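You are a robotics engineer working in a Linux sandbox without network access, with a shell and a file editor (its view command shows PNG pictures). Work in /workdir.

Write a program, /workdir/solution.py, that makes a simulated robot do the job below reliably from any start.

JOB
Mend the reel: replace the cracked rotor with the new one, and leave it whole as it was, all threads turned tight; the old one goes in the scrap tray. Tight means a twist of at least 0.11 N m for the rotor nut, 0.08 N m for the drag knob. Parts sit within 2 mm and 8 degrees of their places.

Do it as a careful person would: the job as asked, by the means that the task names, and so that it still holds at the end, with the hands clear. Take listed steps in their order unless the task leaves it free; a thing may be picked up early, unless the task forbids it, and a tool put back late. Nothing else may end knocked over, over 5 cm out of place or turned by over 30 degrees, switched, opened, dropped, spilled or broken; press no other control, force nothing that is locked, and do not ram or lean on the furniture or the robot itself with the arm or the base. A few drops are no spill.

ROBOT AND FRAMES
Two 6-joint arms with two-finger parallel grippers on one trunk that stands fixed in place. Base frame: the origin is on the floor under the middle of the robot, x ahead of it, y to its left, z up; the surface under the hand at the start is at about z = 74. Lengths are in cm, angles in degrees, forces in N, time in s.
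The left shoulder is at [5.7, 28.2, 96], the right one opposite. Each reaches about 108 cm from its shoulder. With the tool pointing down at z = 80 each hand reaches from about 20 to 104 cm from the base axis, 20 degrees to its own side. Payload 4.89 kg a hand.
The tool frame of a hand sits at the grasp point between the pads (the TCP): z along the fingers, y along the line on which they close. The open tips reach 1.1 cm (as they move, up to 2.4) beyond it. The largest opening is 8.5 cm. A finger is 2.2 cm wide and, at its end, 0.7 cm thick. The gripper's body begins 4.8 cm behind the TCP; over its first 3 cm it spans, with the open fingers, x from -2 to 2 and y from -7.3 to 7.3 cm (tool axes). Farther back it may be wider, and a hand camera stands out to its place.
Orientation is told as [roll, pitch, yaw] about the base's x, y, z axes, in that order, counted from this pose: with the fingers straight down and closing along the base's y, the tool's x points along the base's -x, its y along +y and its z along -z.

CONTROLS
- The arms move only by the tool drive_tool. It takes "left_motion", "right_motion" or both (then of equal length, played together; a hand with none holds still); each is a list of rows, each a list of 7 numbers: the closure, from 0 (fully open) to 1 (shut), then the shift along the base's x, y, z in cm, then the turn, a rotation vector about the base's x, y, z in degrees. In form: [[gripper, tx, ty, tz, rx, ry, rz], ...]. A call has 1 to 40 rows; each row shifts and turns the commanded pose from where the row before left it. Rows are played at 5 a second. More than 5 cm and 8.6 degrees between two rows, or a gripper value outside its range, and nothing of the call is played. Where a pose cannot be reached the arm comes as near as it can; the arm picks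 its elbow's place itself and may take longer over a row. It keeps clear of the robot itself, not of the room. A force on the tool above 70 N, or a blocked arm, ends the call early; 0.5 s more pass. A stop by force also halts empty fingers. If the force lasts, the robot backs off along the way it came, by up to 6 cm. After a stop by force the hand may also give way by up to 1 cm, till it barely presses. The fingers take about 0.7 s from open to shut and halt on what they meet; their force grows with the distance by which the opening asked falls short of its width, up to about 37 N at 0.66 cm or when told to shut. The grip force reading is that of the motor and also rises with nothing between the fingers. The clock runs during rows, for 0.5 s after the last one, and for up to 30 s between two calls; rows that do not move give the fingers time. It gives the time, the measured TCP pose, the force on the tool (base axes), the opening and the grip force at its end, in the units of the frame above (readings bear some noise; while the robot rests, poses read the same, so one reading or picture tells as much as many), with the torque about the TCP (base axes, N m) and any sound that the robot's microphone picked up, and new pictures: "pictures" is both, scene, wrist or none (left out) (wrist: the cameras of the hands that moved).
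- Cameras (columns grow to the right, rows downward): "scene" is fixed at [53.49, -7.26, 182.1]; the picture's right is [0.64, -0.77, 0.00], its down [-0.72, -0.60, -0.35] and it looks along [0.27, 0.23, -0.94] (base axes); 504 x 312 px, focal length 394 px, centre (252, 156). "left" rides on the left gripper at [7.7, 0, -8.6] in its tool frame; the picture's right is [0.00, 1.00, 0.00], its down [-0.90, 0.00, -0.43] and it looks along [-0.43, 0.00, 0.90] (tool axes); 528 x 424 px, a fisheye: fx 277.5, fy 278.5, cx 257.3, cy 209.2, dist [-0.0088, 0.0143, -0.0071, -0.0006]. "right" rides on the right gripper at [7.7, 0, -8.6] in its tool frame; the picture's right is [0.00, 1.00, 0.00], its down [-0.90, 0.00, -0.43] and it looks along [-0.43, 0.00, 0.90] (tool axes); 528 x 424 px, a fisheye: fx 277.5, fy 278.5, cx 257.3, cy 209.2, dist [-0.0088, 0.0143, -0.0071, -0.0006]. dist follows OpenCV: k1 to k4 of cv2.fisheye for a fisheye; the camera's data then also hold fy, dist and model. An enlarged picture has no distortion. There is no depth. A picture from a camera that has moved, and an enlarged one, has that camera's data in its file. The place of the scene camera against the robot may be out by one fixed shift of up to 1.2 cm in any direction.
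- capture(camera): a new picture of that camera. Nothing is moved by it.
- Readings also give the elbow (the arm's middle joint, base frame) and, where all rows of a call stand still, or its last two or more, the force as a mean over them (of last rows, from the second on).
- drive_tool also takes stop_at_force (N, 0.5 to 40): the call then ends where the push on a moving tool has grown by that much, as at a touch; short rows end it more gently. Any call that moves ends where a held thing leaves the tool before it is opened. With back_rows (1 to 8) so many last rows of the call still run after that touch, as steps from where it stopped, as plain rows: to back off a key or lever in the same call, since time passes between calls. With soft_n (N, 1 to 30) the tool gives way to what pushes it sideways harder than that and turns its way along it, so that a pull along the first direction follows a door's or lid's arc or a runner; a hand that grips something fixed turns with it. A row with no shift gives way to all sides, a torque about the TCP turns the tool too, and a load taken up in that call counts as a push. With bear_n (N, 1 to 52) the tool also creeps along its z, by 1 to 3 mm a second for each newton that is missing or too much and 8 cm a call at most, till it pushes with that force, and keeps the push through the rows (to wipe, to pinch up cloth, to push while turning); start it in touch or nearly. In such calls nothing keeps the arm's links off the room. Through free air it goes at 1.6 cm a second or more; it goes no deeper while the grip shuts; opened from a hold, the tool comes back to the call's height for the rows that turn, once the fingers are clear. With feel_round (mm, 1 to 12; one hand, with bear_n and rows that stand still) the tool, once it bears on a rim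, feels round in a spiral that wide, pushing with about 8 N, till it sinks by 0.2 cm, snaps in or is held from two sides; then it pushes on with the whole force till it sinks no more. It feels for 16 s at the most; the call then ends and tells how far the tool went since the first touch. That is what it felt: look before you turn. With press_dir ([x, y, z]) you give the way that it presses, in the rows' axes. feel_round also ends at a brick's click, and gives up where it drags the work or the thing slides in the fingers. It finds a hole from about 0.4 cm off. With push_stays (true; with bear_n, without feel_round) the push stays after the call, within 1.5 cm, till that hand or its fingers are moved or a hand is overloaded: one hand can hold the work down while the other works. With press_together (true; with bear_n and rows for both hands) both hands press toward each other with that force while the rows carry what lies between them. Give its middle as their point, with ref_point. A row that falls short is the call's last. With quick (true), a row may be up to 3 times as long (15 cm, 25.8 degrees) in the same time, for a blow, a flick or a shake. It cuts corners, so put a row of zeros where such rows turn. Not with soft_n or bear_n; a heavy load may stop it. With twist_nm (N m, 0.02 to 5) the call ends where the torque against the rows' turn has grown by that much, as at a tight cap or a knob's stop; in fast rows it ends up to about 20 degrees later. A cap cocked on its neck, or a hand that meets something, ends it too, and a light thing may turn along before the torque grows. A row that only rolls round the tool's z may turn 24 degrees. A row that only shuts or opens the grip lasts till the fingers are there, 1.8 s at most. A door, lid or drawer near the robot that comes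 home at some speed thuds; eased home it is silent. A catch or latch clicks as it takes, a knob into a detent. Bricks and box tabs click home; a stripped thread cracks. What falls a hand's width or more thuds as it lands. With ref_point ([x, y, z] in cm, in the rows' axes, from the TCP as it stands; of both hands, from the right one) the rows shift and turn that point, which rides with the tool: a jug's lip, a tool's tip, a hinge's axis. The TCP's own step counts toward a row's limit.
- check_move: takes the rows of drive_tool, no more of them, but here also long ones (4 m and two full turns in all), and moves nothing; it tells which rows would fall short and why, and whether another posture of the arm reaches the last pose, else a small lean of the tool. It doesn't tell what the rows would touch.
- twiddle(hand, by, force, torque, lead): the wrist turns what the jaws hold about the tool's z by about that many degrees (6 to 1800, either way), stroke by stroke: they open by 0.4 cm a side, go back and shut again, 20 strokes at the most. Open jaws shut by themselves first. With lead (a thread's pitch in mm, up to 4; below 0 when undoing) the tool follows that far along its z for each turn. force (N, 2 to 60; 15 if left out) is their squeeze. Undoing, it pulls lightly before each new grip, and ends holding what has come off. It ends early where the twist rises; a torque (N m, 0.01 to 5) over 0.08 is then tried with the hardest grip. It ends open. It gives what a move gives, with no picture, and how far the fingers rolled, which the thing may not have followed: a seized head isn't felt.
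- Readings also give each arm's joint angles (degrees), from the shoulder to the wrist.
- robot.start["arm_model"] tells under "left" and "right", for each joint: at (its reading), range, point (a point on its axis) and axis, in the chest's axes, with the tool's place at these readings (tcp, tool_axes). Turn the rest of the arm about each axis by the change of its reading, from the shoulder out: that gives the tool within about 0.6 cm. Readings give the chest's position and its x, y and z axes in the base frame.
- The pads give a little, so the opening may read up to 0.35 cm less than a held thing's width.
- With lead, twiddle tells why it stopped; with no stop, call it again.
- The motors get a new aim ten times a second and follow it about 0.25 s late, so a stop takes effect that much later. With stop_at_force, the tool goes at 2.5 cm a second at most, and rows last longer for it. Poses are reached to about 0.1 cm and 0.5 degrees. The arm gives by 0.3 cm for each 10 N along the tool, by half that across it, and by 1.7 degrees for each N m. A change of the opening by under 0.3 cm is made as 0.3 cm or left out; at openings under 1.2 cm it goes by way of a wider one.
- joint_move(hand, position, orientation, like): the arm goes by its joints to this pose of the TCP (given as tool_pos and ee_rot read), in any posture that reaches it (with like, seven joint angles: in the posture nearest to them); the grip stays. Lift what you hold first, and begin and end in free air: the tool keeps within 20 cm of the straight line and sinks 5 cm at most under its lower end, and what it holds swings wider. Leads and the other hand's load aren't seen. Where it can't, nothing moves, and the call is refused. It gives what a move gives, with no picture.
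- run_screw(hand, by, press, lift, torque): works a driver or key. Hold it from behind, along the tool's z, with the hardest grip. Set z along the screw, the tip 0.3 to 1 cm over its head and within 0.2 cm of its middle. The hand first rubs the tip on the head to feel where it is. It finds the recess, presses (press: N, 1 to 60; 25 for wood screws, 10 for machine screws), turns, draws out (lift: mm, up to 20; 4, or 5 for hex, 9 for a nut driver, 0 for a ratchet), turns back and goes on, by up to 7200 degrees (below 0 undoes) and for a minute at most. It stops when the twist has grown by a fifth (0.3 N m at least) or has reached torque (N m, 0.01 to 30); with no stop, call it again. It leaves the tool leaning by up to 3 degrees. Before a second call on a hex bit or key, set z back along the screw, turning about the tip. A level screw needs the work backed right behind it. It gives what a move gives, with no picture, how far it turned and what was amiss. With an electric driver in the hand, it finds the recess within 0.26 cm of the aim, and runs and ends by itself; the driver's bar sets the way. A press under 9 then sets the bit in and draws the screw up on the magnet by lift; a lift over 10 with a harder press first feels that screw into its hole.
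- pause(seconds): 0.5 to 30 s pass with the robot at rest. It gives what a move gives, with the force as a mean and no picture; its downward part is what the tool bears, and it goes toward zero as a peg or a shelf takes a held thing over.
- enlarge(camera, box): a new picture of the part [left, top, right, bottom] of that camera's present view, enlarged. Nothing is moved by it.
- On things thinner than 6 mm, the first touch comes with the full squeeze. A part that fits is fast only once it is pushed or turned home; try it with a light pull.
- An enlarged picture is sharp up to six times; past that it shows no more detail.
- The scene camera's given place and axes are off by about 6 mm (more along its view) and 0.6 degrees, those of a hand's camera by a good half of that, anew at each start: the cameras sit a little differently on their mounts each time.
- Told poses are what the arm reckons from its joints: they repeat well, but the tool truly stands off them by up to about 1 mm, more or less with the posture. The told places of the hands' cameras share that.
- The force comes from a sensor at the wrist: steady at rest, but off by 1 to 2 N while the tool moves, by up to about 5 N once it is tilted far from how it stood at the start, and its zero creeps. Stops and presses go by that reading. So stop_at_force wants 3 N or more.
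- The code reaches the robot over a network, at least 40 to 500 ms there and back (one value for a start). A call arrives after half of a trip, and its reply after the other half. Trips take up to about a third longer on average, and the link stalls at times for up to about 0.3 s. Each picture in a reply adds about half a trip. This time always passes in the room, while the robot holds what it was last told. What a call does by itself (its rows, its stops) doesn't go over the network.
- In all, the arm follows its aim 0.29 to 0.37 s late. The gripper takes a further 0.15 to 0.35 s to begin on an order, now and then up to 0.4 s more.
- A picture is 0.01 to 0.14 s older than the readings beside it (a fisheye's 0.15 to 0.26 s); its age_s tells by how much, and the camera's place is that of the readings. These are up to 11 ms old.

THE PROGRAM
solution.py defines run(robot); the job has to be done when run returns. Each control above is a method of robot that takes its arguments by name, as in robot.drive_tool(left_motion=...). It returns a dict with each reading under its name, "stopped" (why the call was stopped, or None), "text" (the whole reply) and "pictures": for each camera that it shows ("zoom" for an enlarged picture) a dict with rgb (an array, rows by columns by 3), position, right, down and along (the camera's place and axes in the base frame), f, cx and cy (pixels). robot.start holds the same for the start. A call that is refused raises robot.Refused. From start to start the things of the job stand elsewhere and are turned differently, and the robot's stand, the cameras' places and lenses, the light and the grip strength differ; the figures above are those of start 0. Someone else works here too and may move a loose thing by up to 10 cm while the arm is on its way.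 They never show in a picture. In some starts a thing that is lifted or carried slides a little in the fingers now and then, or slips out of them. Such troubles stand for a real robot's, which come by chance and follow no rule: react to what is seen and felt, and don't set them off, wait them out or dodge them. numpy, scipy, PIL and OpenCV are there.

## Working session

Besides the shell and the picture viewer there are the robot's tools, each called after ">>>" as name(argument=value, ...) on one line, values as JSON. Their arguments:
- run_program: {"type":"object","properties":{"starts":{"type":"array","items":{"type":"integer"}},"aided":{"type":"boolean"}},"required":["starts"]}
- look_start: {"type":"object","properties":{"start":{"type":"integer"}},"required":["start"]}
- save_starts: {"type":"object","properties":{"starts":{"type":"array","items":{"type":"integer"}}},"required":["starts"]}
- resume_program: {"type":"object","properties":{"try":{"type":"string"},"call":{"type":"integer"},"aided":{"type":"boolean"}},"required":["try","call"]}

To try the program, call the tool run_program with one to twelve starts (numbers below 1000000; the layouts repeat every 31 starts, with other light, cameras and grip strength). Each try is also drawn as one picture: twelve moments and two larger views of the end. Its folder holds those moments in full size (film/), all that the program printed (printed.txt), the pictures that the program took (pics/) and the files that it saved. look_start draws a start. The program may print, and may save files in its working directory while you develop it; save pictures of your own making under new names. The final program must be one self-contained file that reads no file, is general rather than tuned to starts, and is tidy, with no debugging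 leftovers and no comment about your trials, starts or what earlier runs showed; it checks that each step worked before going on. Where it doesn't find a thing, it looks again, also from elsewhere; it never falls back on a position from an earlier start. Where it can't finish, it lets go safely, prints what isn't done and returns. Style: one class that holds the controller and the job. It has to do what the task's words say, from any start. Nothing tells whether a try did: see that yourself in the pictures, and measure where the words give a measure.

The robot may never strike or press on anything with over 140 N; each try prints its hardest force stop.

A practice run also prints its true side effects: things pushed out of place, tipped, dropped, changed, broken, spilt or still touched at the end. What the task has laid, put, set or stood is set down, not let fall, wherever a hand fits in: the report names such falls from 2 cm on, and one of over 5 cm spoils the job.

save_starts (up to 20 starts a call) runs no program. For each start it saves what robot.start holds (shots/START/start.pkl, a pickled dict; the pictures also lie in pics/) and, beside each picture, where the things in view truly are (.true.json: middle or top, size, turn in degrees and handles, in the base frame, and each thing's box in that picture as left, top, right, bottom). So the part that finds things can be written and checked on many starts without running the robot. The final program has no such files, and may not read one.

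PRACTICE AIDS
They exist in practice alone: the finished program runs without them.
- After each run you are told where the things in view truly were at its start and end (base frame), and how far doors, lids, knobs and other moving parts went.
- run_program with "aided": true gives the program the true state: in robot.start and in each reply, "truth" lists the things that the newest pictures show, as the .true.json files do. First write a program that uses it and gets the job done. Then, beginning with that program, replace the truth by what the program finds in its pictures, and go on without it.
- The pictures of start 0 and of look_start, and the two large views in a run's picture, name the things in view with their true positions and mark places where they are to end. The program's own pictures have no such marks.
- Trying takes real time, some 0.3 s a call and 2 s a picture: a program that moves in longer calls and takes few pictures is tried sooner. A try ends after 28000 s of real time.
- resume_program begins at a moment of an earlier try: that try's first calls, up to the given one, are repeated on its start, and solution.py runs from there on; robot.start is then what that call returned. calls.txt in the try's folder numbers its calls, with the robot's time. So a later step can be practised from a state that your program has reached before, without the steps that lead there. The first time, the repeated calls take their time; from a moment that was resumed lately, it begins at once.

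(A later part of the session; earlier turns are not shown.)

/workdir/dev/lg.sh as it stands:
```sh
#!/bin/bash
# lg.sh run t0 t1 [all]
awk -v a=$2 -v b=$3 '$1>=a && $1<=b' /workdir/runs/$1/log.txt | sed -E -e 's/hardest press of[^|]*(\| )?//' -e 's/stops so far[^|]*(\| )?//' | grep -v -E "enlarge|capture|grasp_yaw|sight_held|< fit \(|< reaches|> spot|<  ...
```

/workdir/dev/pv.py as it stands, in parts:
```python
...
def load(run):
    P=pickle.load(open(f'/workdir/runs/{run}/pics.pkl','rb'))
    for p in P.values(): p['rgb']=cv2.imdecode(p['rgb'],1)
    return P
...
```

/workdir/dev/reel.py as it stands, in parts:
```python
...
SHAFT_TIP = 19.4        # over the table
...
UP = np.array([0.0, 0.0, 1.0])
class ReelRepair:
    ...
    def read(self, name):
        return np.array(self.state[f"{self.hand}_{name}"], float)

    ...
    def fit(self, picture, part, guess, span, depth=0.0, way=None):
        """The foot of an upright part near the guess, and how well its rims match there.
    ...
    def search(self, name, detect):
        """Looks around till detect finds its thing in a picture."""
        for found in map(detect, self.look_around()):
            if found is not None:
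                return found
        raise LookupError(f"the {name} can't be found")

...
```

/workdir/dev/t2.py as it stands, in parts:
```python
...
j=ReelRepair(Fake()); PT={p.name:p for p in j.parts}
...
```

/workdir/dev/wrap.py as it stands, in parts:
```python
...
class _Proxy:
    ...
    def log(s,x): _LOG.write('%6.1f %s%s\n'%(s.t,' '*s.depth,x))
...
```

```bash
cd /workdir; W=200 N=70 dev/lg.sh 026_start249 415 480; echo ------; cat dev/wrap.py | head -120
```

```text
 419.5 < take -> True {offset=[-0.03,-0.01,2.53],width=2.40,hang=3.32,force=0.20,turn=124.60}
 419.5 > mount (rotor nut) 
 420.6 INJECT rotor nut row 1/16
 425.8 > has_slid (rotor nut) 
 425.8 < has_slid -> True 
 425.8 < mount -> False 
 425.8 > recover (rotor nut) 
 428.2 > find_on_shaft (rotor nut) 
 433.3 < find_on_shaft -> True 
 433.3 < recover -> None 
 433.3 > take (rotor nut) 
 441.7 < take -> False {offset=[-0.03,-0.01,2.53],width=2.40,hang=3.32,force=0.20,turn=124.60}
 441.7 > recover (rotor nut) 
 443.6 > find_on_shaft (rotor nut) 
 445.5 < find_on_shaft -> True 
 445.5 < recover -> None 
 445.5 > take (rotor nut) 
 453.7 < take -> False {offset=[-0.03,-0.01,2.53],width=2.40,hang=3.32,force=0.20,turn=124.60}
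 453.7 > recover (rotor nut) 
 455.6 > find_on_shaft (rotor nut) 
 457.5 < find_on_shaft -> True 
 457.5 < recover -> None 
 457.5 > take (rotor nut) 
 465.9 < take -> False {offset=[-0.03,-0.01,2.53],width=2.40,hang=3.32,force=0.20,turn=124.60}
 465.9 > recover (rotor nut) 
 467.8 > find_on_shaft (rotor nut) 
 469.6 < find_on_shaft -> True 
 469.6 < recover -> None 
 469.6 > take (rotor nut) 
 477.6 < take -> False {offset=[-0.03,-0.01,2.53],width=2.40,hang=3.32,force=0.20,turn=124.60}
 477.6 > recover (rotor nut) 
 479.5 > find_on_shaft (rotor nut) 
------


# ======== dev logging ========
import time as _time, traceback as _tb, pickle as _pk
_LOG=open('log.txt','w',buffering=1)
def _f(v):
    if isinstance(v,SimpleNamespace): return getattr(v,'name','ns')
    if isinstance(v,dict): return 'pic' if 'rgb' in v else '{'+','.join(f'{k}={_f(x)}' for k,x in v.items())+'}'
    if isinstance(v,np.ndarray): return str(np.round(v,2).tolist()) if v.size<12 else 'arr'
    if isinstance(v,(float,np.floating)): return '%.2f'%v
    if isinstance(v,(tuple,list)): return '('+','.join(_f(x) for x in v)+')'
    if isinstance(v,Rotation): return 'tilt%.0f'%np.degrees(np.arccos(v.apply(UP)[2]))
    if callable(v): return getattr(v,'__name__','fn')
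    return str(v)
class _Proxy:
    def __init__(s,r): s.r=r; s.start=r.start; s.Refused=r.Refused; s.n=0; s.t=0; s.job=None; s.truth={}; s.depth=0; s.np=0; s.inject=None; s.slip=None; s.slips=0
    def log(s,x): _LOG.write('%6.1f %s%s\n'%(s.t,' '*s.depth,x))
    def __getattr__(s,name):
        def call(**kw):
            if name=='drive_tool' and s.inject is not None and s.job.held and 'stop_at_force' not in kw:
                key=s.job.hand+'_motion'; rows=np.array(kw[key]); way=np.cumsum(np.linalg.norm(rows[:,1:3],axis=1))
                if way[-1]>8:
                    k=max(int(np.searchsorted(way,s.inject*way[-1]))-2,0); rows[k:,0]=max(0,1-(s.job.hold.width+1.5)/8.5); kw[key]=rows.tolist()
                    s.log(f'INJECT {s.job.held.name} {s.inject:.2f} row {k}/{len(rows)}'); s.inject=None
            if name=='drive_tool' and s.slip is not None and s.job.held and s.job.holds():
                key=s.job.hand+'_motion'; rows=np.array(kw[key]); k=max(int((s.slip-s.t)*5),0)
                if k<len(rows)-3 and not kw.get('twist_nm') and not kw.get('bear_n'):
                    rows[k:,0]=max(0,1-(s.job.hold.width+1.2)/8.5); kw[key]=rows.tolist(); s.slip=None; s.slips+=1
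                    s.log(f'INJECT {s.job.held.name} row {k}/{len(rows)}')
            s.n+=1; r=getattr(s.r,name)(**kw); s.t=r.get('t',s.t); j=s.job
            if name=='drive_tool':
                h=j.hand; rows=kw[h+'_motion']; o={k:v for k,v in kw.items() if not k.endswith('_motion')}
                e=np.array(r[h+'_tool_pos'])-j.aim[h][:3]
                extra=' | '.join(l for l in r['text'].split('\n') if l and not l.startswith(('left_','right_','chest','t:','left joints','right joints')))
                s.log(f"#{s.n} {h[0]} n{len(rows)} {o or ''} p{r[h+'_tool_pos']} e{_f(e)} r{r[h+'_ee_rot']} F{r[h+'_wrist_force']} Mz{r[h+'_moment'][2]} w{r[h+'_width']} g{r[h+'_grip_force']} {extra[:260]}")
            elif name=='check_move': s.log(f"#{s.n} check {r['text'][:150]}")
            else:
                s.np+=1
                if r.get('truth'):
                    for t in r['truth']: s.truth[t['name']]=dict(t,at=s.t)
                s.log(f"#{s.n} {name} {kw.get('box','')} pic{s.np}")
            return r
        return call
def _trace(name,short=False):
    f=getattr(ReelRepair,name)
    def g(self,*a,**k):
        P=self.robot
        if not short: P.log(f'> {name} {_f(a)} {_f(k) if k else ""}'); P.depth+=1
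        t0=_time.process_time()
        try: r=f(self,*a,**k)
        finally:
            if not short: P.depth-=1
        x=''
        if name in('fit','bail_heading'):
            nm=getattr(a[1],'name','bore') if name=='fit' else None
            for n in ({'new rotor':['rotor'],'reel':['spool']}.get(nm,[nm]) if nm else ['rotor','cracked rotor']):
                t=P.truth.get(n)
                if t and t['at']==P.t:
                    c=np.array(t['centre'][:2]); b=np.radians(t['yaw']-90)
                    if 'rotor'==n or n=='cracked rotor': c=c-1.3*np.array([np.cos(b),np.sin(b)])
                    x+=f"  TRUE {n} {_f(c)} z{t['foot_top_z'][0]} hd{(t['yaw']-90)%360} tilt{t['tilt']}"
        if name=='examine':
            t=P.truth.get({'new rotor':'rotor'}.get(a[0].name,a[0].name)); x=t and f"TRUE {t['centre']} tilt{t['tilt']} yaw{t['yaw']} at{t['at']}"
        if name=='take_leaning': x=_f({k:v for k,v in vars(a[1]).items() if k!='balls'})
        if name=='calibrate': x=_f(self.camera_error.get(self.hand))
        if name=='take' and hasattr(self,'hold'): x=_f(vars(self.hold))
        if name=='survey': x=f'table {self.table:.2f} axis {_f(self.axis)} tray {_f(self.tray)} worker {self.worker}'
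        P.log(f'< {name} {_f(a) if short else ""} {_f(k) if k and short else ""} -> {_f(r)} {x}'+(' cpu%.1f'%(_time.process_time()-t0) if short else ''))
        return r
    setattr(ReelRepair,name,g)
for _n in 'survey search find find_on_shaft calibrate unscrew start_thread screw_on approach take set_down lay_aside scrap in_tray has_slid slide_on mount seated recover transfer withdraw spot stand_up examine shift_fallen take_leaning set_down_leaning back_out'.split():
    if hasattr(ReelRepair,_n): _trace(_n)
for _n in 'fit bail_heading spot_tray free_spot grasp_yaw suspects fit_lying upside_down reaches stands_out'.split():
    if hasattr(ReelRepair,_n): _trace(_n,True)
_cu,_sc=ReelRepair.close_up,ReelRepair.scan
def _keep(self,p):
    d=dict(p); d['rgb']=cv2.imencode('.jpg',p['rgb'],[1,96])[1]; d['truth']={k:v for k,v in self.robot.truth.items() if v['at']==self.robot.t}; d['pose']=self.pose(); d['held']=self.held and self.held.name
    _PICS[self.robot.np]=d; return p
_PICS={}
ReelRepair.close_up=lambda self,*a:_keep(self,_cu(self,*a))
ReelRepair.scan=lambda self:_keep(self,_sc(self))
def run(robot):
    P=_Proxy(robot); job=ReelRepair(P); P.job=job
    try: MAIN(job)
    except Exception: print(_tb.format_exc()[-1200:]); P.log(_tb.format_exc())
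    _pk.dump(_PICS,open('pics.pkl','wb'))
    print('sim time',P.t,'calls',P.n)
def MAIN(job): job.mend()
```

```bash
cd /workdir; W=200 N=50 dev/lg.sh 026_start257 585 630; cat dev/pv.py; cat dev/x7.py
```

```text
 587.9 > find_on_shaft (rotor nut) 
 593.2 < find_on_shaft -> True 
 593.2 < recover -> None 
 593.2 > take (rotor nut) 
 603.7 < take -> False {offset=[-0.04,0.03,2.59],width=2.40,hang=3.32,force=0.50,turn=124.90}
 603.7 > recover (rotor nut) 
 606.4 > find_on_shaft (rotor nut) 
 608.3 < find_on_shaft -> True 
 608.3 < recover -> None 
 608.3 > take (rotor nut) 
 618.7 < take -> False {offset=[-0.04,0.03,2.59],width=2.40,hang=3.32,force=0.50,turn=124.90}
 618.7 > recover (rotor nut) 
 621.2 > find_on_shaft (rotor nut) 
 623.3 < find_on_shaft -> True 
 623.3 < recover -> None 
 623.3 > take (rotor nut) 
# pv.py run out cols n1 n2 ...
import sys,pickle,cv2,numpy as np
from PIL import Image
def load(run):
    P=pickle.load(open(f'/workdir/runs/{run}/pics.pkl','rb'))
    for p in P.values(): p['rgb']=cv2.imdecode(p['rgb'],1)
    return P
def sheet(ims,cols,out='/workdir/dev/m.png',size=400):
    ims=[cv2.resize(i,(size,int(size*i.shape[0]/i.shape[1])),interpolation=cv2.INTER_AREA) for i in ims]
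    M=np.zeros((size*((len(ims)+cols-1)//cols),size*cols,3),np.uint8)
    for k,i in enumerate(ims): M[k//cols*size:k//cols*size+i.shape[0],k%cols*size:k%cols*size+size]=i
    Image.fromarray(M).save(out)
if __name__=='__main__':
    ims=[]; C={}
    for a in sys.argv[2:]:
        run,ns=a.split(':'); P=C.setdefault(run,load(run))
        for n in ns.split(','):
            im=(255*(P[int(n)]['rgb']/255.)**.75).astype(np.uint8); cv2.putText(im,n,(5,25),0,.9,(0,255,255),2); ims.append(im)
    sheet(ims,int(sys.argv[1]))
def MAIN(job):
    P=job.robot; rng=np.random.default_rng(int(abs(P.start['left_tool_pos'][0])*1000)+SEED); take=ReelRepair.take; lg=ReelRepair.let_go; so=ReelRepair.screw_on
    def t(self,part):
        r=take(self,part); P.slip=P.t+rng.uniform(0,7) if r and P.slips<MOST and rng.random()<RATE and P.t<1100 else None
        return r
    def l(self,part): P.slip=None; return lg(self,part)
    def s(self,part): P.slip=None; return so(self,part)
    ReelRepair.take,ReelRepair.let_go,ReelRepair.screw_on=t,l,s
    f=ReelRepair.examine
    def capped(self,*a):
        if P.t>CAP: raise RuntimeError('cap')
        return f(self,*a)
    ReelRepair.examine=capped
    job.mend(); print('injected',P.slips)
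SEED,RATE,MOST,CAP=3,0.25,4,1700
```

```bash
cd /workdir; awk '$1>=425 && $1<=446' runs/026_start249/log.txt | cut -c1-230; echo; awk '$1>=587 && $1<=609' runs/026_start257/log.txt | cut -c1-230
```

```text
 425.8   #206 l n3  p[81.96, 15.07, 98.05] e[-0.02, 0.04, 0.01] r[0.0, 0.1, 155.3] F[0.1, 0.1, 0.0] Mz0.0 w0.0 g28.0 
 425.8   > has_slid (rotor nut) 
 425.8    #207 enlarge [207, 216, 301, 310] pic49
 425.8    < fit (pic,rotor nut,[81.94, 15.09, 95.52],0.60)  -> ([82.48, 15.74, 95.52],0.19)   TRUE rotor nut [65.2, 23.7] z74.0 hd320.0 tilt0 cpu0.1
 425.8   < has_slid   -> True 
 425.8  < mount   -> False 
 425.8  > recover (rotor nut) 
 427.4   #208 l n1  p[81.94, 15.05, 98.05] e[-0.04, 0.02, 0.01] r[0.0, 0.1, 155.2] F[0.2, -0.1, -0.1] Mz-0.01 w3.4 g0.2 
 428.2   #209 l n1  p[81.94, 15.05, 98.05] e[-0.04, 0.02, 0.01] r[0.0, 0.1, 155.2] F[0.5, 0.1, 0.1] Mz-0.01 w3.4 g0.2 
 428.2   > find_on_shaft (rotor nut) 
 433.3    #210 l n22  p[81.96, 15.03, 98.09] e[-0.02, 0.0, 0.05] r[-0.2, 0.0, -0.2] F[-0.2, -0.2, -0.3] Mz0.01 w8.52 g0.0 
 433.3    #211 enlarge [210, 150, 298, 238] pic50
 433.3    < fit (pic,rotor nut,[81.98, 15.03, 87.24],0.20)  -> ([81.7, 15.01, 87.24],0.36)   TRUE rotor nut [65.2, 23.7] z74.0 hd320.0 tilt0 cpu0.1
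 433.3   < find_on_shaft   -> True 
 433.3  < recover   -> None 
 433.3  > take (rotor nut) 
 433.3   #212 capture  pic51
 433.3   < grasp_yaw (rotor nut)  -> 0.00  cpu0.0
 436.0   #213 l n5  p[81.94, 15.05, 91.72] e[-0.04, 0.02, 0.03] r[-0.2, 0.1, -0.2] F[-0.1, -0.2, 0.2] Mz-0.01 w3.37 g0.0 
 437.1   #214 l n2  p[82.03, 15.05, 91.41] e[0.05, 0.02, 0.02] r[-0.2, 0.0, -0.2] F[0.0, -0.3, 0.4] Mz0.0 w3.37 g0.0 
 438.6   #215 l n4 {'stop_at_force': 4.0} p[81.99, 15.05, 89.72] e[0.01, 0.02, -0.07] r[-0.2, 0.0, -0.2] F[0.0, -0.3, 0.0] Mz0.0 w3.37 g0.1 
 440.2   #216 l n2  p[81.99, 15.03, 89.73] e[0.01, 0.0, -0.06] r[-0.2, 0.0, -0.2] F[0.1, -1.2, 0.0] Mz-0.07 w0.95 g33.7 
 441.7   #217 l n1  p[81.99, 15.03, 89.73] e[0.01, 0.0, -0.06] r[-0.2, 0.0, -0.2] F[-0.3, -0.1, -0.1] Mz0.0 w3.43 g0.1 
 441.7  < take   -> False {offset=[-0.03, -0.01, 2.53],width=2.40,hang=3.32,force=0.20,turn=124.60}
 441.7  > recover (rotor nut) 
 442.6   #218 l n1  p[81.99, 15.03, 89.73] e[0.01, 0.0, -0.06] r[-0.2, 0.0, -0.2] F[-0.3, -0.3, 0.0] Mz0.01 w3.43 g0.0 
 443.6   #219 l n2  p[82.03, 15.04, 97.98] e[0.05, 0.01, -0.06] r[-0.2, 0.0, -0.2] F[-0.1, 0.1, 0.0] Mz0.0 w3.43 g0.1 
 443.6   > find_on_shaft (rotor nut) 
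 445.5    #220 l n2  p[82.02, 15.03, 97.97] e[0.04, 0.0, -0.07] r[-0.2, 0.0, -0.2] F[-0.2, -0.2, -0.2] Mz0.0 w8.48 g0.1 
 445.5    #221 enlarge [210, 149, 298, 237] pic52
 445.5    < fit (pic,rotor nut,[81.98, 15.03, 87.24],0.20)  -> ([81.67, 14.97, 87.24],0.35)   TRUE rotor nut [65.2, 23.7] z74.0 hd320.0 tilt0 cpu0.1
 445.5   < find_on_shaft   -> True 
 445.5  < recover   -> None 
 445.5  > take (rotor nut) 
 445.5   #222 capture  pic53
 445.5   < grasp_yaw (rotor nut)  -> 0.00  cpu0.0

 587.9   #258 l n1  p[82.0, 10.0, 97.99] e[-0.04, 0.04, 0.0] r[0.0, 0.1, 151.7] F[0.1, -0.8, 0.1] Mz0.0 w3.4 g0.1 
 587.9   > find_on_shaft (rotor nut) 
 593.2    #259 l n22  p[81.99, 9.98, 97.96] e[-0.05, 0.02, -0.03] r[-0.3, 0.1, 0.0] F[0.2, 0.0, 0.3] Mz0.01 w8.52 g0.0 
 593.2    #260 enlarge [208, 149, 296, 237] pic68
 593.2    < fit (pic,rotor nut,[82.04, 9.96, 87.19],0.20)  -> ([81.71, 9.96, 87.19],0.38)   TRUE rotor nut [65.5, 19.4] z74.0 hd72.0 tilt0 cpu0.1
 593.2   < find_on_shaft   -> True 
 593.2  < recover   -> None 
 593.2  > take (rotor nut) 
 593.2   #261 capture  pic69
 593.2   < grasp_yaw (rotor nut)  -> 0.00  cpu0.0
 597.0   #262 l n5  p[82.0, 9.96, 91.55] e[-0.04, 0.0, -0.09] r[-0.3, 0.1, 0.1] F[0.1, -0.6, 0.2] Mz0.02 w3.4 g0.1 
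 598.3   #263 l n2  p[82.15, 10.03, 91.34] e[0.11, 0.07, 0.0] r[-0.3, 0.1, 0.1] F[0.7, -0.7, 0.1] Mz0.0 w3.4 g0.1 
 600.1   #264 l n4 {'stop_at_force': 4.0} p[82.04, 10.04, 89.79] e[0.0, 0.08, 0.05] r[-0.3, 0.1, 0.1] F[-0.1, -0.3, 0.4] Mz0.01 w3.4 g0.2 
 602.0   #265 l n2  p[82.06, 9.98, 89.8] e[0.02, 0.02, 0.06] r[-0.4, 0.0, 0.1] F[0.3, -3.0, 0.8] Mz-0.03 w0.96 g42.4 
 603.7   #266 l n1  p[82.07, 10.02, 89.8] e[0.03, 0.06, 0.06] r[-0.2, 0.0, 0.1] F[0.3, -0.4, 0.7] Mz0.01 w3.4 g0.0 
 603.7  < take   -> False {offset=[-0.04, 0.03, 2.59],width=2.40,hang=3.32,force=0.50,turn=124.90}
 603.7  > recover (rotor nut) 
 605.0   #267 l n1  p[82.07, 10.02, 89.8] e[0.03, 0.06, 0.06] r[-0.2, 0.0, 0.1] F[0.1, -0.6, 0.8] Mz0.01 w3.4 g0.1 
 606.4   #268 l n2  p[82.09, 9.98, 97.98] e[0.05, 0.02, -0.01] r[-0.2, 0.0, 0.1] F[0.7, -0.2, -0.1] Mz0.01 w3.4 g0.1 
 606.4   > find_on_shaft (rotor nut) 
 608.3    #269 l n2  p[82.07, 9.97, 98.01] e[0.03, 0.01, 0.02] r[-0.2, 0.0, 0.1] F[0.6, -0.6, -0.3] Mz0.01 w8.52 g0.1 
 608.3    #270 enlarge [208, 148, 296, 236] pic70
 608.3    < fit (pic,rotor nut,[82.04, 9.96, 87.19],0.20)  -> ([81.76, 10.0, 87.19],0.38)   TRUE rotor nut [65.5, 19.4] z74.0 hd72.0 tilt0 cpu0.1
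 608.3   < find_on_shaft   -> True 
 608.3  < recover   -> None 
 608.3  > take (rotor nut) 
 608.3   #271 capture  pic71
 608.3   < grasp_yaw (rotor nut)  -> 0.00  cpu0.0
```

```bash
cd /workdir; python3 dev/pv.py 3 026_start249:50,52 026_start257:68,70; grep -h -A3 "> find_on_shaft" runs/02[2-6]_start*/log.txt | grep -c . ; cat > dev/t25.py <<'EOF'
# all find_on_shaft fits: score, offset, truth
import re,glob,numpy as np,collections
rows=collections.defaultdict(list)
for f in sorted(glob.glob('/workdir/runs/02[0-6]_start*/log.txt')):
    L=open(f).read().split('\n'); inside=False
    for l in L:
        if '> find_on_shaft' in l: inside=True; fits=[]; name=re.search(r'\((.*)\)',l).group(1)
        elif '< find_on_shaft' in l:
            inside=False
            for k,(g,r,s,t,pic) in enumerate(fits): rows[name].append((f.split('/')[-2],float(l.split()[0]),k,g,r,s,t,pic))
        elif inside and 'enlarge' in l: pic=int(l.split('pic')[-1])
        elif inside and '< fit (' in l:
            m=re.search(r'\(pic,[a-z ]+,(\[.*?\]),.*-> \((\[.*?\]),([-0-9.]+)\)(.*)',l)
            t=re.search(r'TRUE [a-z ]+ (\[.*?\]) z([0-9.]+)',m.group(4))
            fits.append((eval(m.group(1)),eval(m.group(2)),float(m.group(3)),(eval(t.group(1))+[float(t.group(2))]) if t else None,pic))
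import pickle; pickle.dump(dict(rows),open('/workdir/dev/fos.pkl','wb'))
for n,R in rows.items():
    on=[r for r in R if r[6] and np.hypot(*(np.array(r[6][:2])-r[3][:2]))<0.6 and abs(r[6][2]-r[4][2])<0.4]
    off=[r for r in R if r not in on]
    s=np.array([r[5] for r in on]); d=np.array([np.hypot(*(np.array(r[4][:2])-r[3][:2])) for r in on])
    print(n,'on',len(on),'score pct',np.percentile(s,[0,5,50,100]).round(2),'off-axis',np.percentile(d,[50,95,100]).round(2))
    for r in sorted(off,key=lambda r:-r[5])[:8]: print('    ',r[0],r[1],r[2],'s',r[5],'d',np.round(np.array(r[4])-r[3],2),r[6],r[7])
EOF
python3 dev/t25.py
```

```text
1614
new rotor on 67 score pct [0.52 0.55 0.6  0.64] off-axis [0.06 0.11 0.12]
     020_start133 492.4 1 s 0.19 d [-0.15  0.08  0.98] [68.41, 27.75, 74.0] 60
     020_start133 492.4 0 s 0.14 d [ 0.12 -0.01  0.  ] [68.41, 27.75, 74.0] 59
     026_start251 646.9 0 s 0.14 d [ 0.12 -0.01  0.  ] [64.55, 1.3, 78.0] 67
     026_start262 464.1 0 s 0.14 d [ 0.1  -0.01  0.  ] [60.16, 10.86, 74.0] 49
     026_start259 573.5 0 s 0.13 d [0.07 0.02 0.  ] [90.27, 33.33, 72.0] 67
     026_start262 464.1 1 s 0.13 d [-0.14 -0.1   0.93] [60.16, 10.86, 74.0] 50
     026_start259 573.5 1 s 0.09 d [-0.23  0.03 -5.56] [90.27, 33.33, 72.0] 68
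     026_start251 646.9 1 s 0.08 d [-0.03 -0.01 -5.5 ] [64.55, 1.3, 78.0] 68
rotor nut on 56 score pct [0.55 0.57 0.61 0.66] off-axis [0.06 0.08 0.1 ]
     020_start128 550.1 0 s 0.58 d [0.27 0.02 0.  ] [82.0, 5.0, 87.8] 72
     020_start135 568.1 0 s 0.57 d [0.24 0.03 0.  ] [82.0, 5.0, 87.8] 77
     020_start138 467.8 0 s 0.57 d [ 0.31 -0.01  0.  ] [82.0, -5.0, 87.8] 51
     020_start133 651.1 0 s 0.56 d [0.26 0.01 0.  ] [82.0, 10.0, 87.8] 89
     022_start156 325.6 0 s 0.56 d [ 0.3  -0.01  0.  ] [82.0, 15.0, 87.8] 18
     020_start133 581.9 0 s 0.55 d [0.27 0.01 0.  ] [82.0, 10.0, 87.8] 81
     026_start257 713.8 0 s 0.39 d [-0.3   0.01  0.  ] [65.5, 19.4, 74.0] 84
     026_start257 593.2 0 s 0.38 d [-0.33  0.    0.  ] [65.5, 19.4, 74.0] 68
click wheel on 55 score pct [0.38 0.4  0.46 0.52] off-axis [0.07 0.1  0.13]
     026_start250 728.7 0 s 0.3 d [-0.22  0.01  0.  ] None 89
     026_start250 728.7 1 s 0.26 d [0.19 0.1  2.36] None 90
     020_start138 643.6 0 s 0.24 d [-0.25  0.14  0.  ] [69.8, -28.5, 73.5] 66
     020_start138 643.6 1 s 0.2 d [ 0.07 -0.03  2.6 ] [69.8, -28.5, 73.5] 67
spool spacer on 58 score pct [0.64 0.65 0.68 0.71] off-axis [0.04 0.06 0.08]
     026_start256 589.9 1 s 0.12 d [0.13 0.02 2.12] [68.5, 9.9, 74.0] 64
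     026_start256 589.9 0 s 0.06 d [-0.15  0.35  0.  ] [68.5, 9.9, 74.0] 63
spool on 55 score pct [0.53 0.57 0.63 0.68] off-axis [0.04 0.08 0.1 ]
     026_start265 701.3 1 s 0.23 d [ 0.2   0.05 -1.76] None 78
     026_start265 701.3 0 s 0.19 d [0.01 0.01 0.  ] None 77
     026_start253 851.0 1 s 0.17 d [ 0.18  0.   -1.63] [54.1, -8.4, 74.0] 86
     026_start253 851.0 0 s 0.16 d [0.04 0.01 0.  ] [54.1, -8.4, 74.0] 85
drag knob on 63 score pct [0.46 0.5  0.55 0.63] off-axis [0.04 0.06 0.07]
     022_start173 781.5 1 s 0.13 d [ 0.14 -0.08 -0.8 ] None 98
     022_start173 781.5 0 s 0.12 d [-0.18  0.12  0.  ] None 97
     020_start132 885.3 0 s 0.11 d [-0.16 -0.04  0.  ] [68.6, 11.9, 73.1] 105
     020_start132 885.3 1 s 0.11 d [-0.15  0.05 -0.35] [68.6, 11.9, 73.1] 106
     020_start134 758.8 0 s 0.1 d [-0.22 -0.02  0.  ] [61.7, 5.2, 74.0] 100
     020_start134 758.8 1 s 0.1 d [-0.06 -0.13 -0.61] [61.7, 5.2, 74.0] 101
cracked rotor on 5 score pct [0.62 0.62 0.64 0.65] off-axis [0.08 0.09 0.09]
```

View /workdir/dev/m.png

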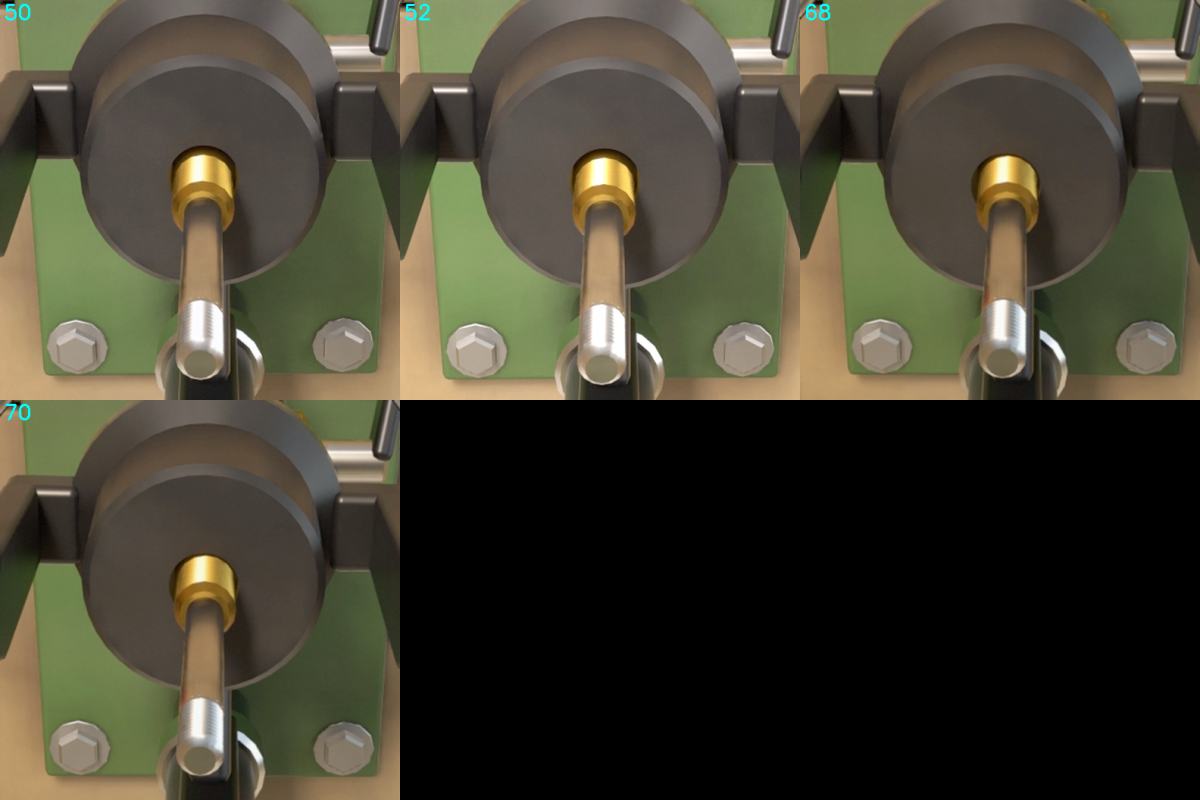

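```bash
cd /workdir; cat dev/t2.py | head -50; cat > dev/t26.py <<'EOF'
import sys,pickle,re,glob; sys.path.insert(0,'/workdir/dev')
from t2 import *
from pv import load as ld
import collections
rows=pickle.load(open('/workdir/dev/fos.pkl','rb'))
order=['new rotor','rotor nut','click wheel','spool spacer','spool','drag knob']
byrun=collections.defaultdict(list)
for n,R in rows.items():
    for r in R: byrun[r[0]].append((n,r))
out=collections.defaultdict(list)
for run,R in sorted(byrun.items()):
    if not run.startswith(('022','024','025','026')): continue
    try: P=ld(run)
    except Exception: continue
    for n,r in R:
        if n not in order or r[2]!=0: continue
        on=r[6] and np.hypot(*(np.array(r[6][:2])-r[3][:2]))<0.6 and abs(r[6][2]-r[4][2])<0.4
        if not on: continue
        p=P[r[7]]; j.axis=np.array(r[3][:2]); j.table=r[3][2]-PT[n].seat
        wide=[P[k] for k in P if k<r[7] and P[k].get('model')=='fisheye'][-1]
        j.wood=np.median(wide['rgb'][:200,100:430].reshape(-1,3),axis=0)
        k=order.index(n)
        for nm,lab in ((n,'on'),)+(((order[k+1],'off'),) if k<5 else ()):
            part=PT[nm]; g=np.r_[j.axis,j.table+part.seat]
            lo,hi=g[2]-0.4,j.table+SHAFT_TIP-part.mouth+0.2
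            for mode,(f,s) in enumerate([j.fit(p,part,g,0.2),j.fit(p,part,np.r_[j.axis,(lo+hi)/2],0.1,depth=(hi-lo)/2,way=UP)]):
                outer=j.fit(p,SimpleNamespace(rims=part.rims[:1]),f,0.0)[1]
                out[nm,lab,mode].append((s,outer,np.hypot(*(f-g)[:2]),f[2]-g[2]))
for k in sorted(out):
    a=np.array(out[k]); print(k,len(a),*[f'{n} {np.percentile(a[:,i],[0,50,100]).round(2)}' for i,n in enumerate(['s','outer','d','dz'])])
EOF
time python3 dev/t26.py
```

```text
import sys; sys.path.insert(0,'/workdir/dev')
from pv import *; import reel; from reel import *
class Fake:
    def __init__(s,n=0): s.start=pickle.load(open(f'/workdir/shots/{n}/start.pkl','rb'))
j=ReelRepair(Fake()); PT={p.name:p for p in j.parts}
def draw(pic,P,col=(0,255,255),im=None):
    im=(255*(pic['rgb']/255.)**.75).astype(np.uint8) if im is None else im
    for u,v in j.project(pic,P): cv2.circle(im,(int(u*16),int(v*16)),22,col,-1,cv2.LINE_AA,4)
    return im
if __name__=='__main__':
  P=load('011_start1'); ims=[]
  for n,name in ((21,'spool spacer'),(24,'click wheel'),(27,'rotor nut'),(77,'new rotor')):
    p=PT[name]; g=np.array([82.02,14.96,74.03+p.seat]); pic=P[n]
    f,s=j.fit(pic,p,g,0.12); ray=f-pic['position']; print(n,np.round(f-g,2),s)
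    for blur in (.07,.035,.02):
        print('  ',blur,[round(float(j.match(pic,(f+j.rim_points([r],ray)[0])[None],j.rim_points([r],ray)[1],blur)[0]),2) for r in p.rims])
    ims.append(draw(pic,f+j.rim_points(p.rims,ray)[0]))
  sheet(ims,2,size=528)
('click wheel', 'off', 0) 46 s [0.16 0.24 0.37] outer [0.11 0.21 0.27] d [0.2  0.3  0.35] dz [0. 0. 0.]
('click wheel', 'off', 1) 46 s [0.14 0.21 0.26] outer [-0.12 -0.07  0.02] d [0.01 0.14 0.22] dz [2.5  2.73 3.58]
('click wheel', 'on', 0) 46 s [0.38 0.46 0.52] outer [0.27 0.38 0.45] d [0.03 0.07 0.15] dz [0. 0. 0.]
('click wheel', 'on', 1) 46 s [0.13 0.22 0.38] outer [-0.09 -0.04  0.43] d [0.01 0.16 0.26] dz [-0.42  2.72  5.13]
('drag knob', 'off', 0) 43 s [0.09 0.11 0.16] outer [0.13 0.18 0.24] d [0.09 0.21 0.47] dz [0. 0. 0.]
('drag knob', 'off', 1) 43 s [0.09 0.11 0.13] outer [0.14 0.18 0.22] d [0.02 0.16 0.28] dz [-0.58 -0.1   0.09]
('drag knob', 'on', 0) 42 s [0.48 0.55 0.62] outer [0.39 0.5  0.65] d [0.   0.04 0.07] dz [0. 0. 0.]
('drag knob', 'on', 1) 42 s [0.58 0.67 0.71] outer [0.55 0.66 0.72] d [0.08 0.14 0.19] dz [-0.37 -0.27 -0.17]
('new rotor', 'on', 0) 55 s [0.51 0.59 0.63] outer [0.46 0.55 0.59] d [0.   0.06 0.12] dz [0. 0. 0.]
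('new rotor', 'on', 1) 55 s [0.41 0.5  0.54] outer [0.38 0.56 0.62] d [0.01 0.06 0.11] dz [-0.24  0.07  0.24]
('rotor nut', 'off', 0) 55 s [0.28 0.38 0.4 ] outer [-0.02  0.01  0.09] d [0.19 0.3  0.37] dz [0. 0. 0.]
('rotor nut', 'off', 1) 55 s [0.35 0.38 0.41] outer [-0.03  0.01  0.04] d [0.06 0.13 0.24] dz [-0.56 -0.52 -0.28]
('rotor nut', 'on', 0) 46 s [0.56 0.6  0.65] outer [0.44 0.5  0.58] d [0.02 0.05 0.1 ] dz [0. 0. 0.]
('rotor nut', 'on', 1) 46 s [0.56 0.61 0.65] outer [0.47 0.53 0.6 ] d [0.02 0.07 0.15] dz [-0.04  0.35  0.49]
('spool', 'off', 0) 47 s [0.14 0.18 0.22] outer [-0.02  0.06  0.1 ] d [0.   0.03 0.07] dz [0. 0. 0.]
('spool', 'off', 1) 47 s [0.14 0.19 0.22] outer [0.02 0.06 0.12] d [0.   0.08 0.23] dz [-0.48  0.02  0.41]
('spool', 'on', 0) 43 s [0.54 0.63 0.67] outer [0.56 0.66 0.74] d [0.01 0.04 0.1 ] dz [0. 0. 0.]
('spool', 'on', 1) 43 s [0.56 0.64 0.68] outer [0.55 0.67 0.73] d [0.01 0.06 0.14] dz [-0.15 -0.06  0.1 ]
('spool spacer', 'off', 0) 46 s [0.01 0.07 0.14] outer [-0.08  0.06  0.15] d [0.02 0.36 0.5 ] dz [0. 0. 0.]
('spool spacer', 'off', 1) 46 s [0.08 0.14 0.18] outer [-0.07  0.01  0.11] d [0.01 0.1  0.23] dz [1.64 1.93 4.14]
('spool spacer', 'on', 0) 47 s [0.64 0.68 0.7 ] outer [0.63 0.68 0.72] d [0.01 0.04 0.08] dz [0. 0. 0.]
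('spool spacer', 'on', 1) 47 s [0.44 0.48 0.51] outer [0.64 0.7  0.72] d [0.01 0.05 0.12] dz [-0.06  0.11  0.37]
real	2m57.077s
user	2m51.380s
sys	0m3.720s
```

```bash
cd /workdir; grep -n -E "INJECT|> (scrap|recover|stand_up|find|examine|transfer|in_tray) |< (examine|in_tray|scrap|set_down)|fit_lying|stands_out|suspects" runs/026_start261/log.txt | awk -F: '{ $1=""; print}' | sed -E 's/ +/ /g; s/, /,/g' | cut -c1-200 | awk '/cracked/{f=1} f' | head -70
```

```text
 333.9 > transfer (cracked rotor,g) 
 350.8 > recover (cracked rotor) 
 377.5 INJECT cracked rotor row 0/19
 382.1 < set_down -> False 
 382.1 > recover (cracked rotor) 
 384.4 > stand_up (cracked rotor) 
 384.4 > find (cracked rotor,None) 
 386.0 < suspects (pic,cracked rotor) -> ((1.12,[49.0,37.0]),(0.12,[57.0,3.75])) cpu0.1
 386.0 > examine (cracked rotor,[49.53,37.36,74.09]) 
 388.4 < suspects (pic,cracked rotor) -> ((1.03,[49.25,37.25])) cpu0.1
 396.7 < fit_lying ((pic,pic,pic),cracked rotor,[49.25,37.25]) -> ([49.57,37.36,74.12],tilt1,0.39) cpu8.3
 396.7 < stands_out (pic,cracked rotor,[49.57,37.36,74.12],tilt1) -> 0.42 cpu0.0
 396.7 < stands_out (pic,cracked rotor,[49.57,37.36,74.12],tilt1) -> 0.36 cpu0.0
 396.7 < stands_out (pic,cracked rotor,[49.57,37.36,74.12],tilt1) -> 0.28 cpu0.0
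 396.7 < examine -> ([49.53,37.36,74.09],[-132.73,0.0,0.0]) TRUE [48.6,36.4,77.1] tilt0 yaw-42.0 at396.7
 434.1 < set_down -> True 
 471.3 > scrap (cracked rotor) 
 472.5 INJECT cracked rotor row 7/13
 478.3 < set_down -> False 
 478.3 < scrap -> False 
 478.3 > recover (cracked rotor) 
 481.0 > stand_up (cracked rotor) 
 481.0 > find (cracked rotor,None) 
 482.6 < suspects (pic,cracked rotor) -> ((1.00,[74.0,-26.75]),(0.88,[71.0,-33.5]),(0.84,[82.75,-27.75])) cpu0.1
 482.6 > examine (cracked rotor,[74.0,-26.75]) 
 485.9 < suspects (pic,cracked rotor) -> ((1.18,[66.0,-50.5]),(0.53,[71.5,-9.75]),(0.33,[59.0,-48.25])) cpu0.1
 494.2 < fit_lying ((pic,pic,pic),cracked rotor,[74.0,-26.75]) -> ([80.92,-22.92,74.65],tilt5,0.12) cpu7.5
 494.2 < stands_out (pic,cracked rotor,[80.92,-22.92,74.65],tilt5) -> -0.05 cpu0.0
 494.2 < stands_out (pic,cracked rotor,[80.92,-22.92,74.65],tilt5) -> -0.01 cpu0.0
 494.2 < stands_out (pic,cracked rotor,[80.92,-22.92,74.65],tilt5) -> -0.00 cpu0.0
 494.2 < examine -> None TRUE [71.8,-11.1,77.1] tilt0 yaw9.0 at494.2
 494.2 > examine (cracked rotor,[71.0,-33.5]) 
 504.7 < suspects (pic,cracked rotor) -> ((0.51,[64.5,-50.0]),(0.49,[71.75,-10.0]),(0.31,[63.5,-57.25])) cpu0.1
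 513.0 < fit_lying ((pic,pic,pic),cracked rotor,[71.0,-33.5]) -> ([69.61,-39.09,76.17],tilt54,-0.26) cpu7.5
 513.0 < stands_out (pic,cracked rotor,[69.61,-39.09,76.17],tilt54) -> 0.00 cpu0.0
 513.0 < stands_out (pic,cracked rotor,[69.61,-39.09,76.17],tilt54) -> -0.00 cpu0.0
 513.0 < stands_out (pic,cracked rotor,[69.61,-39.09,76.17],tilt54) -> 0.00 cpu0.0
 513.0 < examine -> None TRUE [71.8,-11.1,77.1] tilt0 yaw9.0 at513.0
 513.0 > examine (cracked rotor,[82.75,-27.75]) 
 523.7 < suspects (pic,cracked rotor) -> ((0.61,[72.75,-50.25]),(0.49,[71.0,-10.0]),(0.18,[79.75,-52.5])) cpu0.1
 532.0 < fit_lying ((pic,pic,pic),cracked rotor,[82.75,-27.75]) -> ([85.12,-22.24,77.38],tilt76,0.18) cpu7.2
 532.0 < stands_out (pic,cracked rotor,[85.12,-22.24,77.38],tilt76) -> -0.02 cpu0.0
 532.0 < stands_out (pic,cracked rotor,[85.12,-22.24,77.38],tilt76) -> -0.09 cpu0.0
 532.0 < stands_out (pic,cracked rotor,[85.12,-22.24,77.38],tilt76) -> -0.11 cpu0.0
 532.0 < examine -> None TRUE [71.8,-11.1,77.1] tilt0 yaw9.0 at532.0
 543.2 < suspects (pic,cracked rotor) -> ((0.73,[71.5,-10.25]),(0.62,[59.75,-50.5]),(0.33,[55.25,-56.25])) cpu0.1
 543.2 > examine (cracked rotor,[71.59,-9.86,74.09]) 
 551.4 < suspects (pic,cracked rotor) -> ((0.97,[71.5,-10.0]),(0.14,[57.5,5.75])) cpu0.1
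 559.6 < fit_lying ((pic,pic,pic),cracked rotor,[71.5,-10.0]) -> ([71.65,-9.69,74.23],tilt3,0.33) cpu7.1
 559.6 < stands_out (pic,cracked rotor,[71.65,-9.69,74.23],tilt3) -> 0.40 cpu0.0
 559.6 < stands_out (pic,cracked rotor,[71.65,-9.69,74.23],tilt3) -> 0.30 cpu0.0
 559.6 < stands_out (pic,cracked rotor,[71.65,-9.69,74.23],tilt3) -> 0.27 cpu0.0
 559.6 < examine -> ([71.61,-9.85,74.09],[-80.48,0.0,0.0]) TRUE [71.8,-11.1,77.1] tilt0 yaw9.0 at559.6
 589.8 > scrap (cracked rotor) 
 594.7 INJECT cracked rotor row 8/18
 599.0 < set_down -> False 
 599.0 < scrap -> False 
 599.0 > recover (cracked rotor) 
 601.4 > stand_up (cracked rotor) 
 601.4 > find (cracked rotor,None) 
 603.0 < suspects (pic,cracked rotor) -> ((1.07,[73.5,-27.25]),(0.45,[81.0,-27.0]),(0.44,[99.0,-41.5])) cpu0.1
 603.0 > examine (cracked rotor,[85.78,-17.57,74.09]) 
 605.3 < suspects (pic,cracked rotor) -> ((0.47,[85.5,-17.5]),(0.42,[74.0,-27.0]),(0.24,[75.75,-1.0])) cpu0.1
 613.5 < fit_lying ((pic,pic,pic),cracked rotor,[85.5,-17.5]) -> ([85.63,-17.65,74.43],tilt2,0.22) cpu7.5
 613.5 < stands_out (pic,cracked rotor,[85.63,-17.65,74.43],tilt2) -> 0.13 cpu0.0
 613.5 < stands_out (pic,cracked rotor,[85.63,-17.65,74.43],tilt2) -> 0.08 cpu0.0
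 613.5 < stands_out (pic,cracked rotor,[85.63,-17.65,74.43],tilt2) -> 0.02 cpu0.0
 613.5 < examine -> None TRUE [85.7,-18.8,77.5] tilt0 yaw5.0 at613.5
 613.5 > examine (cracked rotor,[73.5,-27.25]) 
 624.5 < suspects (pic,cracked rotor) -> ((1.22,[65.75,-50.5]),(0.41,[58.5,-49.5]),(0.21,[72.5,-53.5])) cpu0.1
```

```bash
cd /workdir; grep -n -E "INJECT|> (scrap|recover|stand_up|find|examine|transfer|in_tray) |< (examine|in_tray|scrap|set_down)|fit_lying|stands_out|suspects" runs/026_start251/log.txt | awk -F: '{ $1=""; print}' | sed -E 's/ +/ /g; s/, /,/g' | cut -c1-200 | awk '$1>630' | head -40
```

```text
 633.5 INJECT new rotor row 13/17
 639.8 > recover (new rotor) 
 646.9 > stand_up (new rotor) 
 646.9 > find (new rotor,None) 
 646.9 < suspects (pic,new rotor) -> ((0.22,[83.5,-5.25]),(0.19,[82.75,-23.75]),(0.18,[94.0,20.75])) cpu0.1
 652.6 < suspects (pic,new rotor) -> ((0.46,[65.0,11.0]),(0.13,[57.75,-4.25]),(0.12,[82.5,-24.5])) cpu0.1
 652.6 > examine (new rotor,[57.94,-4.8,73.99]) 
 656.4 < suspects (pic,new rotor) -> ((0.15,[57.25,-3.25]),(0.12,[63.5,5.75])) cpu0.1
 665.6 < fit_lying ((pic,pic,pic),new rotor,[57.25,-3.25]) -> ([58.28,-3.61,74.39],tilt9,-0.13) cpu9.0
 665.6 < stands_out (pic,new rotor,[58.28,-3.61,74.39],tilt9) -> 0.13 cpu0.0
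 665.6 < stands_out (pic,new rotor,[58.28,-3.61,74.39],tilt9) -> 0.11 cpu0.0
 665.6 < stands_out (pic,new rotor,[58.28,-3.61,74.39],tilt9) -> 0.04 cpu0.0
 665.6 < examine -> None TRUE [64.6,2.6,81.1] tilt180 yaw178.0 at665.6
 678.5 < suspects (pic,new rotor) -> ((0.42,[68.5,5.0]),(0.18,[94.5,21.0]),(0.17,[57.5,-3.0])) cpu0.1
 683.7 < suspects (pic,new rotor) -> ((0.10,[57.0,-5.0])) cpu0.1
 688.4 < suspects (pic,new rotor) -> ((0.17,[66.75,7.5]),(0.13,[57.0,-3.5])) cpu0.1
 696.5 < suspects (pic,new rotor) -> ((0.97,[65.75,-1.25]),(0.12,[58.25,-1.5])) cpu0.1
 696.5 > examine (new rotor,[65.75,-1.25]) 
 705.3 < suspects (pic,new rotor) -> ((0.48,[69.5,5.25]),(0.24,[62.25,6.25]),(0.16,[57.75,-3.0])) cpu0.1
 714.4 < fit_lying ((pic,pic,pic),new rotor,[65.75,-1.25]) -> ([63.17,7.1,77.11],tilt73,0.10) cpu8.5
 714.4 < stands_out (pic,new rotor,[63.17,7.1,77.11],tilt73) -> 0.38 cpu0.0
 714.4 < stands_out (pic,new rotor,[63.17,7.1,77.11],tilt73) -> 0.32 cpu0.0
 714.4 < stands_out (pic,new rotor,[63.17,7.1,77.11],tilt73) -> 0.20 cpu0.0
 714.4 < examine -> None TRUE [64.6,2.6,81.1] tilt180 yaw178.0 at714.4
 732.5 < suspects (pic,new rotor) -> ((0.51,[67.75,3.25]),(0.21,[94.25,21.25]),(0.16,[57.5,-3.0])) cpu0.1
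 732.5 > examine (new rotor,[67.75,3.25]) 
 742.5 < suspects (pic,new rotor) -> ((0.62,[66.25,2.5]),(0.12,[57.75,-3.0])) cpu0.1
 751.7 < fit_lying ((pic,pic,pic),new rotor,[66.25,2.5]) -> ([65.78,5.39,80.29],tilt174,0.13) cpu8.5
 751.7 < stands_out (pic,new rotor,[65.78,5.39,80.29],tilt174) -> 0.56 cpu0.0
 751.7 < stands_out (pic,new rotor,[65.78,5.39,80.29],tilt174) -> 0.30 cpu0.0
 751.7 < stands_out (pic,new rotor,[65.78,5.39,80.29],tilt174) -> -0.01 cpu0.0
 751.7 < examine -> None TRUE [64.6,2.6,81.1] tilt180 yaw178.0 at751.7
 768.1 < suspects (pic,new rotor) -> ((0.48,[68.5,-4.75])) cpu0.1
 768.1 > examine (new rotor,[57.21,1.27,73.99]) 
 775.2 < suspects (pic,new rotor) -> ((0.15,[57.25,-2.75]),(0.10,[63.0,5.0])) cpu0.1
 784.4 < fit_lying ((pic,pic,pic),new rotor,[57.25,-2.75]) -> ([58.24,-2.45,74.03],tilt1,-0.16) cpu8.1
 784.4 < stands_out (pic,new rotor,[58.24,-2.45,74.03],tilt1) -> 0.15 cpu0.0
 784.4 < stands_out (pic,new rotor,[58.24,-2.45,74.03],tilt1) -> 0.15 cpu0.0
 784.4 < stands_out (pic,new rotor,[58.24,-2.45,74.03],tilt1) -> -0.01 cpu0.0
 784.4 < examine -> None TRUE [64.6,2.6,81.1] tilt180 yaw178.0 at784.4
```

```bash
cd /workdir; awk '$1>=601 && $1<=614' runs/026_start261/log.txt | grep -E "pic[0-9]+|< fit \(" | cut -c1-200; awk '$1>=742 && $1<=752' runs/026_start251/log.txt | grep -E "pic[0-9]+" | cut -c1-100
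```

```text
 603.0     #281 capture  pic85
 603.0      #282 enlarge [207, 113, 295, 201] pic86
 603.0      < fit (pic,cracked rotor,[85.75, -17.75, 74.09],0.60) {depth=0.00} -> ([85.78, -17.57, 74.09],0.60)   TRUE cracked rotor [85.59, -17.5] z74.4 hd275.0 tilt0 cpu0.1
 605.3      #284 capture  pic87
 607.4      #286 enlarge [156, 71, 364, 280] pic88
 610.0      #288 enlarge [156, 78, 363, 285] pic89
 613.5      #290 enlarge [151, 74, 359, 282] pic90
 742.5      #319 capture  pic103
 745.0      #321 enlarge [162, 61, 332, 232] pic104
 747.8      #323 enlarge [186, 75, 354, 243] pic105
 751.7      #325 enlarge [165, 89, 331, 255] pic106
```

```bash
cd /workdir; python3 dev/pv.py 3 026_start261:88,89,90 026_start251:104,105,106
```

```text
(no output)
```

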